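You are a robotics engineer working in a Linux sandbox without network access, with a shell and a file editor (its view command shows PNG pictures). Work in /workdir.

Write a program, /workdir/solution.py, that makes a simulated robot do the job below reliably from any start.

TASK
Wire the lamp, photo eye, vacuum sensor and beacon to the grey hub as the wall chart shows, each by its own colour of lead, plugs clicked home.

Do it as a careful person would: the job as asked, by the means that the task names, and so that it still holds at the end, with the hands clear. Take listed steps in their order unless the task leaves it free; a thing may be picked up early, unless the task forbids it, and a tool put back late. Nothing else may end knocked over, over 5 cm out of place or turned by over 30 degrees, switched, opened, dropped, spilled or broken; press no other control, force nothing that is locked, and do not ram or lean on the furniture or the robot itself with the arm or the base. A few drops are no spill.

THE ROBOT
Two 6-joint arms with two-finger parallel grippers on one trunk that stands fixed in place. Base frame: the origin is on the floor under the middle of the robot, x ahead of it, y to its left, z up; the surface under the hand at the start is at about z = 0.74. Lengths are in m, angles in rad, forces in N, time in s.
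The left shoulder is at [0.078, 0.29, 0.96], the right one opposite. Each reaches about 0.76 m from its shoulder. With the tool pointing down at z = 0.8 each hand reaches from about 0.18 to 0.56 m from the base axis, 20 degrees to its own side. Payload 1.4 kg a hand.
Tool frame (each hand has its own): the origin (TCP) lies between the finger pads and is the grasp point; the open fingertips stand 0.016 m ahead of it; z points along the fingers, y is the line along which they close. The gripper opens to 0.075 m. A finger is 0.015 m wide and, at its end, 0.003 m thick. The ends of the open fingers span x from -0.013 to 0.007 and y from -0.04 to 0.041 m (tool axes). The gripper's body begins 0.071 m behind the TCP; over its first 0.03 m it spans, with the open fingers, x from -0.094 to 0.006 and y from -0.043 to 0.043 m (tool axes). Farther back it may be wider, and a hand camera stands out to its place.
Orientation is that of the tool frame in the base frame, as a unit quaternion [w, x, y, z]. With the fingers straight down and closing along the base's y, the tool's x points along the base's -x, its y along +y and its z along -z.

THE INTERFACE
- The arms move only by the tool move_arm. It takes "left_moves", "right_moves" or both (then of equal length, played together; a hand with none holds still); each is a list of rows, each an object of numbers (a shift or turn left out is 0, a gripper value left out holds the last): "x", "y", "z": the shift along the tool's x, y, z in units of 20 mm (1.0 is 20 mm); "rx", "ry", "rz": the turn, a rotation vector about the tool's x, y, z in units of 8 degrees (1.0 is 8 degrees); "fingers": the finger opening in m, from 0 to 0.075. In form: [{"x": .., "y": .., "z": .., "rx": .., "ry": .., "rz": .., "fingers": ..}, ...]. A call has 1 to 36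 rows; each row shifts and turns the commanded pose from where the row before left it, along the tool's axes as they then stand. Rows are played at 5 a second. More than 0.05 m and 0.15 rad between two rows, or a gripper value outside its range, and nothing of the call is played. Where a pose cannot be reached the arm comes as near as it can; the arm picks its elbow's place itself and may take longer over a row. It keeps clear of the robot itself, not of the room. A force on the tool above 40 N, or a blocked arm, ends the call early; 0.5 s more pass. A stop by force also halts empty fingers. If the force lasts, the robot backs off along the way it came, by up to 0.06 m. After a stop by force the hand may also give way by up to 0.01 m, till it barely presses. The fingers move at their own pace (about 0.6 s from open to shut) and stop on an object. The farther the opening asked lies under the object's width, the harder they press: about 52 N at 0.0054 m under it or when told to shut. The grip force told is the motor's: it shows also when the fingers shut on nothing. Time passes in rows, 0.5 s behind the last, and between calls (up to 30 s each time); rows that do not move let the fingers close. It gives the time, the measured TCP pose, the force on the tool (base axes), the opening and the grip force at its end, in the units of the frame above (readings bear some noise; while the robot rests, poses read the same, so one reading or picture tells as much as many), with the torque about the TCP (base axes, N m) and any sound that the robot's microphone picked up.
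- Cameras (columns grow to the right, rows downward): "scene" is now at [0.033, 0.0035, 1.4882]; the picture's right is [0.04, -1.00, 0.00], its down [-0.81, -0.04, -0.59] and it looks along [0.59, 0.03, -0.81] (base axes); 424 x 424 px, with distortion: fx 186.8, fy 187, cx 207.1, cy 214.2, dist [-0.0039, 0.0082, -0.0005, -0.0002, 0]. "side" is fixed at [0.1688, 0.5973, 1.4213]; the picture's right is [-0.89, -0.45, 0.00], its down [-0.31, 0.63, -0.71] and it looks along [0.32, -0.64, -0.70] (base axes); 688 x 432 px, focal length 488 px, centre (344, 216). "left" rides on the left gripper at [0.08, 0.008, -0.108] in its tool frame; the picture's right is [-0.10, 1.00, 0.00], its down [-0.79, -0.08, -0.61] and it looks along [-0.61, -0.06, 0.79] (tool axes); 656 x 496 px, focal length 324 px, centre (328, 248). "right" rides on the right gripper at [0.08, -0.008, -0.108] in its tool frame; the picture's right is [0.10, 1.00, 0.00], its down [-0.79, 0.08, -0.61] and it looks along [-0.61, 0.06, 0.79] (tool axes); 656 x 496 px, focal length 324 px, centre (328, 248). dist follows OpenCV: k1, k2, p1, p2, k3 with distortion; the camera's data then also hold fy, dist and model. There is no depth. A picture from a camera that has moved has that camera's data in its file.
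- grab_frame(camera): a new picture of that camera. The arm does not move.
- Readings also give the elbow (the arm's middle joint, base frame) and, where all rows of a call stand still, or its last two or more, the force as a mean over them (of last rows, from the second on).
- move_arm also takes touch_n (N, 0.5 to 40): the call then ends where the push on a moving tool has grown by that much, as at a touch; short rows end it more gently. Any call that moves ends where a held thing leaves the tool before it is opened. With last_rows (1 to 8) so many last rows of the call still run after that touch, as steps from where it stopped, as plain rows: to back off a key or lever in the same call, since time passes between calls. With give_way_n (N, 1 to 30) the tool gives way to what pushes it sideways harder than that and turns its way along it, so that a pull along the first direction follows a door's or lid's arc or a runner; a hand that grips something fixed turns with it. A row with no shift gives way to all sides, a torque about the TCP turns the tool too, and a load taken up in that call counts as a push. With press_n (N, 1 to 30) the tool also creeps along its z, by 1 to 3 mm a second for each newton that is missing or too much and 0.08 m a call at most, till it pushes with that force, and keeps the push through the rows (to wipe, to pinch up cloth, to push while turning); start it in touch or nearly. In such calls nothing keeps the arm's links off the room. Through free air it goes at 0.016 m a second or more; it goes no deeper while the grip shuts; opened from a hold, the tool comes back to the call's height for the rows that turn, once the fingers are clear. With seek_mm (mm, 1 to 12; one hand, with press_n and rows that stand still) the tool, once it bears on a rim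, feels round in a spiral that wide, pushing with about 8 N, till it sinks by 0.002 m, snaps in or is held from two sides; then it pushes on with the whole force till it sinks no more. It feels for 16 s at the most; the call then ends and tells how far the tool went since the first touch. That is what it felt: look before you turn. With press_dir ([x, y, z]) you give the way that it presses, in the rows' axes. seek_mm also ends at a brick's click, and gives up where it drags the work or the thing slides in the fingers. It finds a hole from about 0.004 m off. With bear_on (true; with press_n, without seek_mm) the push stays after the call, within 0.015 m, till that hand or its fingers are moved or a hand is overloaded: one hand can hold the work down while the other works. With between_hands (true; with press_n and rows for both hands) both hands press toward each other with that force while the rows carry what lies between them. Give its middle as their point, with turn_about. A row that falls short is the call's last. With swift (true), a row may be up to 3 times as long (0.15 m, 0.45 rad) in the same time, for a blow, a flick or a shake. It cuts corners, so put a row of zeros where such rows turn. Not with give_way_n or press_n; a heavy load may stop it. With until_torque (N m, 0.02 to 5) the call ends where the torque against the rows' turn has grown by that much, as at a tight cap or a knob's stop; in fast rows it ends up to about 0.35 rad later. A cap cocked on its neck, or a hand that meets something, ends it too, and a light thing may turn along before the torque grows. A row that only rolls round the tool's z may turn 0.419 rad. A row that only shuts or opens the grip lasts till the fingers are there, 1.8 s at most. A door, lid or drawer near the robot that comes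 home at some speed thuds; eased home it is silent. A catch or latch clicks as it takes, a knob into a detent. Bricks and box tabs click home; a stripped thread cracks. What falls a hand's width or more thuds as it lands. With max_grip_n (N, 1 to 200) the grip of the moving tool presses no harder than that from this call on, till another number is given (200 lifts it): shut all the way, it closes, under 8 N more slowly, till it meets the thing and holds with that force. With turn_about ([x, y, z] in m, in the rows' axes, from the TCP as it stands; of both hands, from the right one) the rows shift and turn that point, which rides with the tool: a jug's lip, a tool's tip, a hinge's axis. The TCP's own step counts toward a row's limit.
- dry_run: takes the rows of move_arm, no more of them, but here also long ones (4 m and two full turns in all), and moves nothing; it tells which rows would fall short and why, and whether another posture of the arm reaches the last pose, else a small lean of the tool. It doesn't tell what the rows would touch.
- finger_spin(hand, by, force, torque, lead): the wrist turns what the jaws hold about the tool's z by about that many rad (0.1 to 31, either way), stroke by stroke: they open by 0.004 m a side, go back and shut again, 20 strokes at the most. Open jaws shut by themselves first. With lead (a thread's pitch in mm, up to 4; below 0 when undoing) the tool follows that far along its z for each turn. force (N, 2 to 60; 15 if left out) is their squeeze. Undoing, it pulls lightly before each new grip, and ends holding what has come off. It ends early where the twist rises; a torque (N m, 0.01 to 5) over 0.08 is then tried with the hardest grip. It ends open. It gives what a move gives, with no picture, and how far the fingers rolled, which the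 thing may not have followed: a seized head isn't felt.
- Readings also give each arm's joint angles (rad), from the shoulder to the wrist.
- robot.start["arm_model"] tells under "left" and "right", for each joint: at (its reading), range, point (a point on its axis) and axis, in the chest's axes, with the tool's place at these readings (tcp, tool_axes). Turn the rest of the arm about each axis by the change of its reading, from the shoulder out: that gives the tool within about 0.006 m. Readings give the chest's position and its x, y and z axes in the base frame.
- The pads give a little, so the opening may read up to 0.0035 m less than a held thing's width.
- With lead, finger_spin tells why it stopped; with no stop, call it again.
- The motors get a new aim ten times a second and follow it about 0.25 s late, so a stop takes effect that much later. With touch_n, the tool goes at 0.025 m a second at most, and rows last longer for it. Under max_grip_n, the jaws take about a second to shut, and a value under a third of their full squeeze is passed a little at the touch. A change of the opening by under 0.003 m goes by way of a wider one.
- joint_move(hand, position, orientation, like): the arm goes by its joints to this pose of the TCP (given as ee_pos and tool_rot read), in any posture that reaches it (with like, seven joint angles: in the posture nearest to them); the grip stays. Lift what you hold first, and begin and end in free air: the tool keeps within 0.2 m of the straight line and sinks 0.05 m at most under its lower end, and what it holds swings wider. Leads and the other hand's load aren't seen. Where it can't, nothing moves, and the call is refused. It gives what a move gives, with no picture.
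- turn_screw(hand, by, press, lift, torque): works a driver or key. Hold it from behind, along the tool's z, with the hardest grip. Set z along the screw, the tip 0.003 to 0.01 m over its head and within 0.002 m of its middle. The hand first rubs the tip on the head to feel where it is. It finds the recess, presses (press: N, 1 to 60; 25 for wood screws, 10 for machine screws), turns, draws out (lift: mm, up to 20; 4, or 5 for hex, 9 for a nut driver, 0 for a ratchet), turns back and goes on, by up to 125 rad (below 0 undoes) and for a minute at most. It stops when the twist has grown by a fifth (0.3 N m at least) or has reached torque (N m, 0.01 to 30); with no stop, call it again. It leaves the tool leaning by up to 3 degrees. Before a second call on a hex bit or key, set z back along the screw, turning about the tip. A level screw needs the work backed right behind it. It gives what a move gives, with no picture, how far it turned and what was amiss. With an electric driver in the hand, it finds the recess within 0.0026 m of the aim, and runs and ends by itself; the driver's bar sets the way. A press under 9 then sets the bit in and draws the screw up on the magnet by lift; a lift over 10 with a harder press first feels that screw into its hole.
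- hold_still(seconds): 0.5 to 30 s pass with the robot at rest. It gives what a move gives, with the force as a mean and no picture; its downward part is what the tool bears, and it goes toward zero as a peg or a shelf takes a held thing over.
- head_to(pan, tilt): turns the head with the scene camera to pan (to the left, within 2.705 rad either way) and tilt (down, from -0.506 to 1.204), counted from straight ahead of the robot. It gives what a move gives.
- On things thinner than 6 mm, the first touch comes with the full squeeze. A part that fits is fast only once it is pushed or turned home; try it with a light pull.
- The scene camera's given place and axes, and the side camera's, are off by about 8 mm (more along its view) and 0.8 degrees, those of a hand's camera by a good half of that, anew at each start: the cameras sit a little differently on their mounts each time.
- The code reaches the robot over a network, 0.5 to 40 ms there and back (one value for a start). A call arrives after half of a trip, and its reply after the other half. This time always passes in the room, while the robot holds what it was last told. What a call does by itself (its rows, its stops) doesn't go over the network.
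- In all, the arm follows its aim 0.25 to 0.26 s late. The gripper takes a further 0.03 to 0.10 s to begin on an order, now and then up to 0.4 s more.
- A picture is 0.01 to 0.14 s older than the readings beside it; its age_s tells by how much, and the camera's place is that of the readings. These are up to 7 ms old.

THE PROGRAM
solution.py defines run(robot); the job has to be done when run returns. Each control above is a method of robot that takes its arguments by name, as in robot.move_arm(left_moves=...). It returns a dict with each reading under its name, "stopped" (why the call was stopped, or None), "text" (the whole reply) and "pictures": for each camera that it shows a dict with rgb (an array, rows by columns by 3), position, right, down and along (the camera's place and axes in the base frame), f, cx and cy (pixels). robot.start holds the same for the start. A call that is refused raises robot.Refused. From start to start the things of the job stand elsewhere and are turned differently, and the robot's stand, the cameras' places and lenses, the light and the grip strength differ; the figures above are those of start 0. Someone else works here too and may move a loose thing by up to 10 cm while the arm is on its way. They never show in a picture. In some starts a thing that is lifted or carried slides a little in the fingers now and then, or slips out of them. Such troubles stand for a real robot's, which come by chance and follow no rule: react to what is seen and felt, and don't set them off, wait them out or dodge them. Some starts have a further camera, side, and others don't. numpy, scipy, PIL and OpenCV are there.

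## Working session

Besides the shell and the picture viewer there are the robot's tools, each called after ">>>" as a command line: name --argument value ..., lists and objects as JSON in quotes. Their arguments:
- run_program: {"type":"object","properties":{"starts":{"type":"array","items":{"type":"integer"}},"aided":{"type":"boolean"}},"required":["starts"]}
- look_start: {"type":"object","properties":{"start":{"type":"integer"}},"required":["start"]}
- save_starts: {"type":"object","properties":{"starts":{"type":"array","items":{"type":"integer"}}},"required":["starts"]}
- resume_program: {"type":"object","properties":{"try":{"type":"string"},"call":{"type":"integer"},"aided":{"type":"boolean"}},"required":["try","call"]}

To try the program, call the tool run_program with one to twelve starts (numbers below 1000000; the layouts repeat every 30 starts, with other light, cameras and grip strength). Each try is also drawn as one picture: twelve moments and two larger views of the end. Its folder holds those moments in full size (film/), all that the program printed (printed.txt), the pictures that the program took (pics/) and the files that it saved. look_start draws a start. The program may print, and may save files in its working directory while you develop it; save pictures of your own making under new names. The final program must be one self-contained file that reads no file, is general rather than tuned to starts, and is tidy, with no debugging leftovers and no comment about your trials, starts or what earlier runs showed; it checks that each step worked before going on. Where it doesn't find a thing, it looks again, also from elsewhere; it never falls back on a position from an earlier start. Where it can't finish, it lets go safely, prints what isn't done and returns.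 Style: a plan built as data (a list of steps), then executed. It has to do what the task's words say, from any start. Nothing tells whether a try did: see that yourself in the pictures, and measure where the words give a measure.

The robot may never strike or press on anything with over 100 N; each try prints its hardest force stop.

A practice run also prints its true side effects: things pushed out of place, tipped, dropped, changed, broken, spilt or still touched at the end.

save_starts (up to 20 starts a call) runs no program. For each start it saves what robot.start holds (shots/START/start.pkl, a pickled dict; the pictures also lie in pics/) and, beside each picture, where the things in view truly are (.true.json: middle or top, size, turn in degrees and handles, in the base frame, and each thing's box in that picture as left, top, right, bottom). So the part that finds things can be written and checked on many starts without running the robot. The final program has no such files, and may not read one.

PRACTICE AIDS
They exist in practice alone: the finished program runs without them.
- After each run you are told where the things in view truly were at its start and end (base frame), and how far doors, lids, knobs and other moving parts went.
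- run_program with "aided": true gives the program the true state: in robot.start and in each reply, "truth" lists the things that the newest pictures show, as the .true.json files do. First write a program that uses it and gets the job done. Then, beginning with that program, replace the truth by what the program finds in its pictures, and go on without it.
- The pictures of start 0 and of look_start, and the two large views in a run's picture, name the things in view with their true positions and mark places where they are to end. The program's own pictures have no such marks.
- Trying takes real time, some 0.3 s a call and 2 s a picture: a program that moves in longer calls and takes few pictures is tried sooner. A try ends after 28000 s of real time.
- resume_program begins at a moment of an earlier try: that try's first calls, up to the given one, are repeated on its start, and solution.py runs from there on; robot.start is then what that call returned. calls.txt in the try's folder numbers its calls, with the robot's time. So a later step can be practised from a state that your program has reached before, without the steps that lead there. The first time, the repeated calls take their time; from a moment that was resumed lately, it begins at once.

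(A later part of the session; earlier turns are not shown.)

View /tmp/m.png

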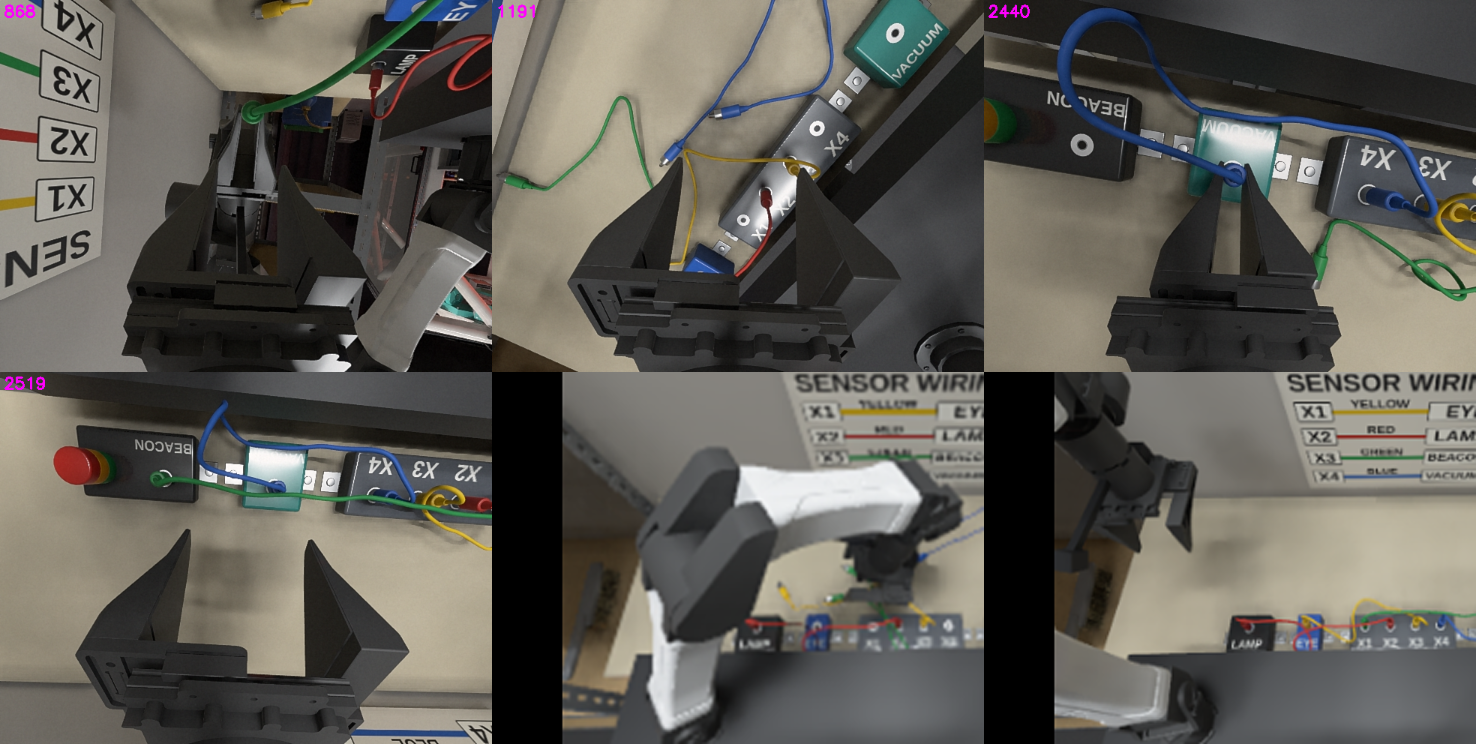

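```bash
cd /workdir && ls && wc -l src/*.py && cat src/a_core.py src/b_vision.py
```

```text
__pycache__
dev
pics
runs
shots
solution.py
src
src_v1
start0
  193 src/a_core.py
  344 src/b_vision.py
  197 src/c_world.py
  253 src/d_arm.py
  187 src/e_job.py
  416 src/f_job.py
 1590 total
"""Wire the lamp, photo eye, vacuum sensor and beacon to the hub as the wall chart shows.

The plugs lie flat and the sockets face up. So one hand picks a plug up by its front end,
the other takes it from behind and pushes it into its socket until it clicks.
"""
import itertools
from contextlib import suppress
from dataclasses import dataclass, field

import cv2
import numpy as np
from scipy import ndimage
from scipy.spatial.transform import Rotation

UP = np.array([0.0, 0.0, 1.0])
TABLE = 0.74
COLOURS = ("red", "yellow", "green", "blue")

# A plug is measured along its axis from the middle of its coloured body toward the pin.
BODY_RADIUS, BODY_HALF, PIN_END, PIN_LENGTH = 0.0069, 0.0112, 0.0288, 0.008
SEATED = PIN_END - PIN_LENGTH
RING_RADIUS = 0.0085


class Setback(Exception):
    """A step did not work out and may be tried again."""


# ---------------------------------------------------------------- geometry

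def norm(v):
    return np.linalg.norm(v, axis=-1)


def unit(v):
    return v / np.maximum(norm(v), 1e-12)[..., None]


def dot(a, b):
    return (a * b).sum(-1)


def turn(vector):
    return Rotation.from_rotvec(vector).as_matrix()


def rotvec(matrix):
    return Rotation.from_matrix(matrix).as_rotvec()


def apply(R, v):
    return (R @ np.asarray(v)[..., None])[..., 0]


def heading(angle):
    return np.stack([np.cos(angle), np.sin(angle), 0 * angle], -1)


def grid(*axes):
    return [a.ravel() for a in np.meshgrid(*axes, indexing="ij")]


def thinned(points, spacing):
    return points[np.unique(np.round(points[:, :2] / spacing), axis=0, return_index=True)[1]]


def segment_distance(points, a, b):
    along = np.clip(dot(points - a, b - a) / dot(b - a, b - a), 0, 1)
    return norm(points - a - along[..., None] * (b - a))


def box_distance(points, low, high):
    out = np.maximum(np.subtract(low, points), points - high)
    return norm(np.maximum(out, 0)) + np.minimum(out.max(-1), 0)


# ---------------------------------------------------------------- kinematics

SIDE = {"left": -1, "right": 1}
JOINT_LOW = np.array([-2.583, -1.536, 0.30, -1.536, 0.035, -2.059])
JOINT_HIGH = np.array([3.019, 2.059, 3.054, 1.536, 3.107, 2.059])
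UPPER_ARM, FOREARM, WRIST_LINK = 0.264, 0.2523, 0.0739
ELBOW_ZERO, WRIST_ZERO = 1.811, 0.2404
WRIST = np.array([-0.0443, 0.0, -0.1664])
PAD = np.array([-0.0005, 0.0, 0.0105])
OPEN = 0.075
FINGERS_DOWN = np.diag([-1.0, 1.0, -1.0])


def arm_base(hand):
    return np.array([0.06, -0.3 * SIDE[hand], 0.96])


def inverse(hand, p, R):
    """Joint angles for tool poses."""
    side = SIDE[hand]
    wrist = p + R @ WRIST - arm_base(hand)
    azimuth = np.arctan2(wrist[..., 1], wrist[..., 0])
    out, x, z = heading(azimuth), R[..., 0], R[..., 2]
    pitch = np.arctan2(-z[..., 2], dot(z, out))
    swing = np.arcsin(np.clip(dot(z, np.cross(UP, out)), -1, 1))
    r = dot(wrist, out) - 0.02 - WRIST_LINK * np.cos(pitch)
    h = wrist[..., 2] + WRIST_LINK * np.sin(pitch)
    d, rise = np.hypot(r, h), np.arctan2(h, r)
    upper, lower = (np.arccos(np.clip((a * a + d * d - b * b) / (2 * a * d), -1, 1))
                    for a, b in ((UPPER_ARM, FOREARM), (FOREARM, UPPER_ARM)))
    shoulder = np.pi / 2 - rise - upper
    level = -out * np.sin(pitch)[..., None] - UP * np.cos(pitch)[..., None]
    roll = np.arctan2(dot(np.cross(level, x), z), dot(level, x))
    return np.stack([side * azimuth, shoulder, lower - rise - shoulder + ELBOW_ZERO,
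                     pitch - lower + rise - WRIST_ZERO, np.pi / 2 - side * swing, side * roll], -1)


def chain(hand, q):
    """Tool position and axes, and a point on each joint's axis with that axis."""
    side = SIDE[hand]
    out = heading(side * q[..., 0])
    across = np.cross(UP, out)
    _, q2, q3, q4, q5, q6 = np.moveaxis(q[..., None], -2, 0)

    def ray(dip):
        return out * np.cos(dip) - UP * np.sin(dip)

    slope = q2 + q3 - ELBOW_ZERO
    pitch, swing, roll = slope + q4 + WRIST_ZERO, side * (np.pi / 2 - q5), side * q6
    base = arm_base(hand) + 0 * out
    shoulder = base + 0.02 * out
    elbow = shoulder + UPPER_ARM * ray(q2 - np.pi / 2)
    cuff = elbow + FOREARM * ray(slope)
    wrist = cuff + WRIST_LINK * ray(pitch)
    z = ray(pitch) * np.cos(swing) + across * np.sin(swing)
    level = ray(pitch + np.pi / 2)
    x = level * np.cos(roll) + np.cross(z, level) * np.sin(roll)
    R = np.stack([x, np.cross(z, x), z], -1)
    points = np.stack([base, shoulder, elbow, cuff, wrist, wrist], -2)
    axes = np.stack([side * UP + 0 * out, across, across, across, side * level, side * z], -2)
    return wrist - R @ WRIST, R, points, axes


def forward(hand, q):
    return chain(hand, q)[:2]


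def joint_margin(q):
    return np.minimum(q - JOINT_LOW, JOINT_HIGH - q).min(-1)


def gravity_torque(hand, q):
    p, R, points, axes = chain(hand, q)
    _, shoulder, elbow, cuff, wrist, _ = np.moveaxis(points, -2, 0)
    masses = (((shoulder + elbow) / 2, 1.0, 1), (elbow, 0.4, 1), ((elbow + cuff) / 2, 0.7, 2),
              (cuff, 0.3, 2), (wrist, 0.4, 3), (p + R @ [-0.035, 0, -0.1], 0.9, 5))
    return sum(dot(np.cross(place[..., None, :] - points, -9.81 * mass * UP), axes) * (np.arange(6) <= link)
               for place, mass, link in masses)


# Balls (x, y, z, radius in the tool frame) that fill one finger and the rest of the hand.
FINGER_BALLS = np.array([
    [2, 1.3, 13, 3.5], [-4, 1.3, 13, 3.5], [2, 2, 6, 4], [-9, 2, 6, 4], [1, 3, -3, 5], [-16, 3, -2, 5],
    [-1, 4, -14, 7], [-23, 4, -12, 7], [-3, 8, -30, 10], [-20, 8, -30, 10], [-34, 6, -26, 8],
    [-6, 11, -50, 14], [-28, 11, -50, 14], [-48, 9, -42, 11], [-68, 11, -54, 12]]) / 1000
HAND_BALLS = np.array(
    [[x, y, -86, 21] for x in (-78, -44, -10) for y in (-28, 0, 28)]
    + [[-44, 0, -125, 36], [15, 0, -128, 14], [40, 0, -128, 14], [62, 0, -128, 14], [88, 0, -118, 28]]) / 1000
ARM_RADII = [0.06, 0.05, 0.045, 0.045, 0.045, 0.045, 0.04, 0.04]
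BALL_RADII = np.r_[FINGER_BALLS[:, 3], FINGER_BALLS[:, 3], HAND_BALLS[:, 3], ARM_RADII]


def hand_balls(width):
    finger = FINGER_BALLS[:, :3] + [0, width / 2, 0]
    return np.vstack([finger, finger * [1, -1, 1], HAND_BALLS[:, :3]])


def arm_balls(hand, q, width):
    p, R, points, axes = chain(hand, q)
    elbow, cuff, wrist = np.moveaxis(points[..., 2:5, :], -2, 0)
    links = [elbow + (cuff - elbow) * t for t in np.linspace(0, 1, 6)]
    links += [wrist, wrist - 0.045 * SIDE[hand] * axes[..., 4, :]]
    return np.concatenate([p[..., None, :] + hand_balls(width) @ np.swapaxes(R, -1, -2), np.stack(links, -2)], -2)


def gaps_between(mine, theirs):
    """The gap between each ball of one arm and the other arm."""
    squares = dot(mine, mine)[..., None] + dot(theirs, theirs)[..., None, :] - 2 * mine @ np.swapaxes(theirs, -1, -2)
    return (np.sqrt(abs(squares)) - BALL_RADII).min(-1) - BALL_RADII


def grasp_axes(axis, closing, angle):
    """Tool axes that close along `closing`, with `axis` turned by `angle` from z toward x."""
    angle = np.asarray(angle)[..., None]
    third = np.cross(closing, axis)
    z = axis * np.cos(angle) - third * np.sin(angle)
    return np.stack([np.cross(closing, z), closing + 0 * z, z], -1)


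# ---------------------------------------------------------------- pictures

# Hue, its tolerance and the least saturation of each lead, on OpenCV's scales.
HUES = {"red": (2, 8, 115), "yellow": (24, 6, 145), "green": (66, 14, 75), "blue": (110, 8, 105)}
FINGER_OUTLINE = np.array([[7.9, 20.8, -49.6], [6.2, 7.1, -12.3], [5.6, 2.55, 16.25], [4.7, 0.1, 15.75],
                           [-5.5, 0.1, 15.9], [-17.8, 0.05, 1.8], [-43.7, 1.7, -27.4]]) / 1000
FINGER_ROOT = np.array([[6, 1, -12], [8, 24, -70], [8, 3, -70], [-80, 2, -50], [-80, 20, -70]]) / 1000
PLUG_PROFILE = np.array([[-0.035, 0.002], [-0.0231, 0.002], [-0.023, 0.0028], [-BODY_HALF - 1e-4, 0.0044],
                         [-BODY_HALF, BODY_RADIUS], [BODY_HALF, BODY_RADIUS]]).T
# Outline samples: place along the plug, share of the way round to its limb, and rim (front 1, rear -1, none 0).
PLUG_SAMPLES = np.array(
    [(s, side, 0) for side in (1, -1) for s in np.r_[np.linspace(-0.009, 0.009, 7), np.linspace(-0.021, -0.014, 4)]]
    + [(rim * BODY_HALF, share, rim) for rim in (1, -1) for share in np.linspace(-0.85, 0.85, 11)]).T
CIRCLE = heading(np.arange(36) * np.pi / 18)
LYING_SPREADS = ([0.005, 0.005, 0.002], [0.3, 0.3, 0.03])


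@dataclass
class Plug:
    colour: str
    centre: np.ndarray
    axis: np.ndarray

    def moved(self, p, R):
        return Plug(self.colour, p + R @ self.centre, R @ self.axis)

    def seen_from(self, p, R):
        return self.moved(-R.T @ p, R.T)


def nominal_mount(hand):
    side = SIDE[hand]
    axes = [[0.0975 * side, -0.7868, -0.6094], [0.9952, 0.0773 * side, 0.0597 * side], [0, -0.6124, 0.7906]]
    return np.array([0.0798, -0.008 * side, -0.108]), turn(rotvec(axes))


def picture_axes(picture):
    return turn(rotvec(np.transpose([picture["right"], picture["down"], picture["along"]])))


class View:
    """A picture with its camera's place and axes."""

    def __init__(self, picture, place, axes):
        self.rgb = np.ascontiguousarray(picture["rgb"], np.uint8)
        self.focal, self.middle = picture["f"], np.array([picture["cx"], picture["cy"]]) - 0.5
        self.place, self.axes = place, axes
        self.free = np.ones(self.rgb.shape[:2], np.uint8)
        self.tool = None
        r, g, b = np.moveaxis(self.rgb.astype(np.float32), 2, 0)
        self.shade = {"dark": -(r + g + b) / 3, "white": np.minimum(r, np.minimum(g, 1.2 * b)), "red": r - 1.25 * g,
                      "yellow": np.minimum(r, g) - 1.35 * b, "green": g - np.maximum(r, b), "blue": b - 1.1 * g}
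        hsv = cv2.cvtColor(cv2.GaussianBlur(self.rgb, (0, 0), 0.8), cv2.COLOR_RGB2HSV)
        hue, saturation, value = np.moveaxis(hsv.astype(np.int16), 2, 0)
        self.mask = {}
        for colour, (middle, reach, least) in HUES.items():
            tint = saturation * ((abs((hue - middle + 90) % 180 - 90) < reach) & (value > 25))
            over_gleams = cv2.morphologyEx(np.uint8(tint > least), cv2.MORPH_CLOSE, np.ones((9, 9)))
            self.mask[colour] = over_gleams & (tint > 0.6 * least)

    def project(self, points):
        local = (points - self.place) @ self.axes
        return local[..., :2] / np.maximum(local[..., 2:], 1e-3) * self.focal + self.middle

    def ray(self, pixels):
        flat = (pixels - self.middle) / self.focal
        return unit(np.concatenate([flat, np.ones_like(flat[..., :1])], -1) @ self.axes.T)

    def on_level(self, pixels, z):
        ray = self.ray(pixels)
        return self.place + ray * (z - self.place[2]) / np.minimum(ray[..., 2:], -1e-3)

    def scale(self, points):
        """Pixels to the metre at these points."""
        return self.focal / np.maximum((points - self.place) @ self.axes[:, 2], 1e-3)

    def shows(self, points):
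        return sample(self.free, self.project(points), 0) > 0

    def hide(self, corners):
        hull = cv2.convexHull(np.round(self.project(corners)).astype(np.int32))
        cv2.fillConvexPoly(self.free, hull, 0)
        cv2.polylines(self.free, [hull], True, 0, 3)

    def hide_hand(self, p, R, width):
        self.tool = (p, R)
        tip = np.vstack([FINGER_OUTLINE[1:6], FINGER_ROOT[:1]])
        root = np.vstack([FINGER_OUTLINE[[0, 1, 5, 6]], FINGER_ROOT])
        for part, side in itertools.product((tip, root), (1, -1)):
            self.hide(p + (part + [0, width / 2, 0]) * [1, side, 1] @ R.T)
        self.hide(p + np.transpose(grid([0.008, -0.09], [-0.052, 0.052], [-0.056, -0.1])) @ R.T)

    def normals(self, points, tangents):
        pixels = self.project(points)
        step = unit(self.project(points + 1e-4 * tangents) - pixels)
        return pixels, step[..., ::-1] * [-1, 1]


def sample(image, pixels, order=1):
    flat = pixels.reshape(-1, 2)
    return ndimage.map_coordinates(image, [flat[:, 1], flat[:, 0]], np.float32, order).reshape(pixels.shape[:-1])


def find_edges(image, pixels, normals, reach):
    """The steepest fall of the image along each normal, and its strength."""
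    steps = np.arange(-reach - 1, reach + 1.01, 0.5)
    values = sample(image, pixels[:, None] + normals[:, None] * steps[:, None])
    fall = -ndimage.gaussian_filter1d(values, 1.6, axis=1, order=1, mode="nearest")
    best = fall[:, 1:-1].argmax(1) + 1
    before, peak, after = (fall[np.arange(len(best)), best + k] for k in (-1, 0, 1))
    shift = steps[best] + 0.5 * np.clip(0.5 * (before - after) / (before - 2 * peak + after - 1e-6), -1, 1)
    return pixels + normals * shift[:, None], peak * ((peak >= before) & (peak >= after))


def refine(misfit, x, rounds):
    """Robust least squares; the last len(x) misfits are the prior."""
    for _ in range(rounds):
        r = misfit(x)
        J = np.stack([(misfit(x + step) - r) / 1e-6 for step in 1e-6 * np.eye(len(x))], 1)
        weights = np.r_[1 / (1 + r[:-len(x)] ** 2 / 4), np.ones(len(x))]
        x = x - np.linalg.solve(J.T @ (J * weights[:, None]), J.T @ (r * weights))
    return x


def finger_edges(width):
    points, tangents = [], []
    for side in (1, -1):
        corners = (FINGER_OUTLINE + [0, width / 2, 0]) * [1, side, 1]
        for a, b, count in zip(corners, corners[1:], (10, 8, 2, 5, 4, 8)):
            points += list(np.linspace(a, b, count + 2)[1:-1])
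            tangents += [side * unit(b - a)] * count
    return np.array(points), np.array(tangents)


def fit_mount(hand, shots):
    """Where the camera sits on the hand, from pictures of the fingers, and the share of outline that fits."""
    place, axes = nominal_mount(hand)
    views = [(View(picture, place, axes), *finger_edges(width)) for picture, width in shots]
    x, spread = np.zeros(6), np.repeat([0.0045, 0.005], 3)

    def mount(x):
        for view, _, _ in views:
            view.place, view.axes = place + x[:3], turn(x[3:]) @ axes

    def misfit(x):
        mount(x)
        return np.concatenate([dot(view.project(points) - edges, normals) * 10 / reach
                               for view, points, edges, normals in found] + [x / spread])

    for reach in (40, 25, 15, 8, 4, 3):
        mount(x)
        found = []
        for view, points, tangents in views:
            pixels, normals = view.normals(points, tangents)
            edges, strength = find_edges(view.shade["dark"], pixels, normals, reach)
            found.append((view, points, edges, normals * (strength > 2)[:, None]))
        x = refine(misfit, x, 4)
    rest = misfit(x)[:-6]
    return (place + x[:3], turn(x[3:]) @ axes), np.mean((abs(rest) < 2) & (rest != 0))


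def ring_spots(view):
    """Pixels where a bright disc has a dark hole in its middle."""
    spots = []
    for level in range(60, 230, 12):
        bright = (view.shade["white"] > level).astype(np.uint8)
        contours, tree = cv2.findContours(bright, cv2.RETR_CCOMP, cv2.CHAIN_APPROX_NONE)
        for index, hole in enumerate(contours):
            parent = tree[0, index, 3]
            if parent < 0 or len(hole) < 8 or not 20 < len(contours[parent]) < 250:
                continue
            middle, size, _ = cv2.fitEllipse(contours[parent])
            area = cv2.contourArea(contours[parent])
            if (abs(area - np.pi * size[0] * size[1] / 4) < 0.04 * area
                    and norm(hole[:, 0].mean(0) - middle) < 0.08 * max(size)
                    and 0.06 * area < cv2.contourArea(hole) < 0.4 * area
                    and all(norm(spot - middle) > 4 for spot in spots)):
                spots.append(np.array(middle))
    return np.reshape(spots, (-1, 2))


def find_ring(view, guess, span):
    """The middle of a socket's white ring within `span` of the guess, or None."""
    if view.shows(guess + RING_RADIUS * CIRCLE).mean() < 0.5 or unit(view.place - guess)[2] < 0.35:
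        return None
    white = view.shade["white"]
    steps = np.arange(-span, span + 1e-4, 0.001)
    tries = guess + np.transpose(grid(steps, steps, [0]))
    inner, outer = (sample(white, view.project(tries[:, None] + (RING_RADIUS + d) * CIRCLE)) for d in (-0.001, 0.001))
    start = centre = tries[np.tanh(5 * (inner - outer) / (inner + outer + 10)).mean(1).argmax()]

    def misfit(x):
        return np.r_[4 * dot(view.project(x + RING_RADIUS * CIRCLE) - edges, normals)[good], (x - start) / 0.006]

    for reach in (3, 2):
        pixels, normals = view.normals(centre + RING_RADIUS * CIRCLE, np.cross(UP, CIRCLE))
        edges, strength = find_edges(white, pixels, normals, reach)
        good = (strength > max(2, 0.3 * np.median(strength))) & (sample(view.free, edges, 0) > 0)
        centre = refine(misfit, centre, 3)
    if (abs(misfit(centre)[:-3]) < 2).sum() < 0.55 * len(CIRCLE) or norm(centre - start) > 0.07 * norm(view.place - start):
        return None
    return view.on_level(view.project(centre), guess[2])


def plug_outline(view, centre, axis):
    """Pixels on the outline of the coloured part of plugs, with their outward normals."""
    along, share, rim = PLUG_SAMPLES
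    centre, axis = centre[..., None, :], axis[..., None, :]
    ahead = dot(view.place - centre, axis)
    toward = view.place - centre - axis * ahead[..., None]
    limb = np.arccos(BODY_RADIUS / np.maximum(norm(toward), BODY_RADIUS))
    angle = np.where((rim < 0) & (ahead < -BODY_HALF), np.pi + share * (np.pi - limb), share * limb)[..., None]
    radial = np.cos(angle) * unit(toward) + np.sin(angle) * np.cross(axis, unit(toward))
    points = centre + along[:, None] * axis + np.interp(along, *PLUG_PROFILE)[:, None] * radial
    pixels, normals = view.normals(points, np.where(rim[:, None] == 0, axis, np.cross(axis, radial)))
    outward = view.project(points + 1e-4 * np.where(rim[:, None] == 0, radial, rim[:, None] * axis)) - pixels
    return pixels, normals * np.sign(dot(normals, outward))[..., None]


def plug_covers(view, centre, axis, pixels):
    depths = norm(centre - view.place) + np.linspace(-0.035, 0.035, 71)
    points = view.place - centre + view.ray(pixels)[:, None] * depths[:, None]
    along = points @ axis
    return (dot(points, points) - along ** 2 < np.interp(along, *PLUG_PROFILE, left=0, right=0) ** 2).any(1)


def plug_scores(view, colour, centres, axes, slack):
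    """How much of each outline has the lead's colour just inside it and not just outside."""
    pixels, normals = plug_outline(view, centres, axes)
    step = normals * slack * view.scale(centres)[..., None, None]
    inside, outside = sample(view.mask[colour], pixels - step), sample(view.mask[colour], pixels + step)
    return np.where(sample(view.free, pixels - step, 0) > 0, inside - outside, 0.4).mean(-1)


def fit_plug(view, start, prior, frame, place_spread, axis_spread):
    """Fit the outline, from `start`, with the spreads of `prior` given along the frame's axes.

    Gives the plug and the share of its visible outline that fits.
    """
    spread = np.r_[place_spread, axis_spread]

    def pose(x):
        return prior.centre + frame @ x[:3], unit(prior.axis + frame @ x[3:])

    def misfit(x):
        return np.r_[dot(plug_outline(view, *pose(x))[0] - edges, normals)[good] * 4 / reach, x / spread]

    x = np.r_[(start.centre - prior.centre) @ frame, (start.axis - prior.axis) @ frame]
    for reach in (5, 3, 2):
        pixels, normals = plug_outline(view, *pose(x))
        edges, strength = find_edges(view.shade[prior.colour], pixels, normals, reach)
        visible = ~plug_covers(view, *pose(x), pixels + 1.5 * normals) & (sample(view.free, pixels - normals, 0) > 0)
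        good = visible & (strength > 1.0)
        x = refine(misfit, x, 2)
    return Plug(prior.colour, *pose(x)), (abs(misfit(x)[:-6]) < 2).sum() / max(visible.sum(), 16)


def track_plug(view, expected, reach, swing, place_spread, axis_spread):
    """Find a plug near where it is expected, turned about the vertical by up to `swing`; None if it is not there."""
    steps = np.arange(-reach, reach + 1e-4, 0.001)
    shifts = np.transpose(grid(steps, steps, [0])) @ view.axes.T
    angles = np.arange(-swing, swing + 1e-4, 0.1)
    axes = turn(np.outer(angles, UP)) @ expected.axis
    scores = np.array([plug_scores(view, expected.colour, expected.centre + shifts, axis, 0.0013) for axis in axes])
    k, j = np.unravel_index(np.argmax(scores - 8 * norm(shifts) - 0.2 * abs(angles)[:, None]), scores.shape)
    guess = Plug(expected.colour, expected.centre + shifts[j], axes[k])
    plug, share = fit_plug(view, guess, expected, np.eye(3), place_spread, axis_spread)
    return plug if share > 0.45 and scores[k, j] > 0.4 else None


def thick_places(view, colour):
    """Places on the table in front of which this colour shows about as thick as a plug."""
    thickness = cv2.distanceTransform(view.mask[colour] & view.free, cv2.DIST_L2, 5)
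    rows, columns = np.nonzero(thickness > 2.5)
    places = view.on_level(np.c_[columns, rows], TABLE + BODY_RADIUS)
    ratio = thickness[rows, columns] / (BODY_RADIUS * view.scale(places))
    return thinned(places[(ratio > 0.7) & (ratio < 2.2) & (unit(view.place - places)[:, 2] > 0.4)], 0.002)


def find_lying(view, colour, seeds):
    """Plugs of one colour that lie flat on the table at some of these places."""
    if not len(seeds):
        return []
    scores = np.array([plug_scores(view, colour, seeds, axis, 0.0016) for axis in CIRCLE])
    best, plugs = scores.max(0), []
    while best.max() > 0.45:
        index = best.argmax()
        guesses = [Plug(colour, seeds[index], way * CIRCLE[scores[:, index].argmax()]) for way in (1, -1)]
        fits = [fit_plug(view, guess, guess, np.eye(3), *LYING_SPREADS) for guess in guesses]
        merits = [share + plug_scores(view, colour, plug.centre, plug.axis, 0.0016) for plug, share in fits]
        plug = fits[np.argmax(merits)][0]
        if max(merits) > 1.2 and all(norm(plug.centre - other.centre) > 0.011 for other in plugs):
            plugs.append(plug)
        best[norm(seeds - seeds[index]) < 0.011] = 0
    return plugs


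def find_cable(view, colour):
    """Places on the table where a lead runs straight with nothing beside it, and its directions there."""
    mask = view.mask[colour] & view.free
    thickness = cv2.distanceTransform(mask, cv2.DIST_L2, 5)
    rows, columns = np.nonzero((thickness > 1) & (thickness >= cv2.dilate(thickness, None)))
    places = thinned(view.on_level(np.c_[columns, rows], TABLE + 0.004), 0.008)
    places = places[unit(view.place - places)[:, 2] > 0.7]
    runs = places[:, None, None] + CIRCLE[:18, None] * np.linspace(-0.012, 0.012, 9)[:, None]
    depth = sample(thickness, view.project(runs)).min(-1)
    directions = CIRCLE[depth.argmax(1)]
    along, across = grid([-0.006, 0, 0.006], np.r_[-16:-5:2, 6:17:2] / 1000)
    flanks = places[:, None] + directions[:, None] * along[:, None] + np.cross(UP, directions)[:, None] * across[:, None]
    good = (depth.max(1) > 0.5) & (sample(sum(view.mask.values()), view.project(flanks), 0).mean(1) < 0.04)
    return places[good], directions[good]


def lettering(ink):
    """Writing cut to its bounds and blurred, as a vector of unit length."""
    x, y, width, height = cv2.boundingRect(np.uint8(ink > 0.5 * ink.max()))
    pattern = cv2.resize(np.float32(ink[y:y + height + 1, x:x + width + 1]), (96, 24), interpolation=cv2.INTER_AREA)
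    pattern = cv2.GaussianBlur(pattern, (0, 0), 2).ravel()
    return unit(pattern - pattern.mean())


def chart_rows(view, middle):
    """For each coloured line on the wall chart that shows in full, the writing at its two ends."""
    rise, left = np.mgrid[0.2:-0.2:-0.001, 0.3:-0.3:-0.001]
    pixels = view.project(middle + np.stack([0 * left, left, rise], -1))
    dark, shown, rows = sample(view.shade["dark"], pixels), sample(view.free, pixels, 0), {}
    for colour in COLOURS:
        line = cv2.morphologyEx(np.uint8(sample(view.mask[colour], pixels, 0)), cv2.MORPH_OPEN, np.ones((3, 41)))
        x, y, length, height = cv2.boundingRect(line)
        y += height // 2
        band = np.s_[y - 14:y + 15]
        if 150 < length < 190 and height < 20 and shown[band, x - 60:x + length + 132].sum() == 29 * (length + 192):
            boxes = dark[band, x - 57:x - 6], dark[band, x + length + 6:x + length + 130]
            rows[colour] = [lettering(np.maximum(box - np.percentile(box, 20), 0)) for box in boxes]
    return rows


def read_words(patterns, words):
    """Tell which of the words each pattern of writing is."""
    drawn = {word: lettering(cv2.putText(np.zeros((80, 400), np.uint8), word.upper(), (10, 60),
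                                         cv2.FONT_HERSHEY_SIMPLEX, 2, 255, 6)) for word in words}
    return max(itertools.permutations(words), key=lambda order: sum(drawn[w] @ p for w, p in zip(order, patterns)))
```

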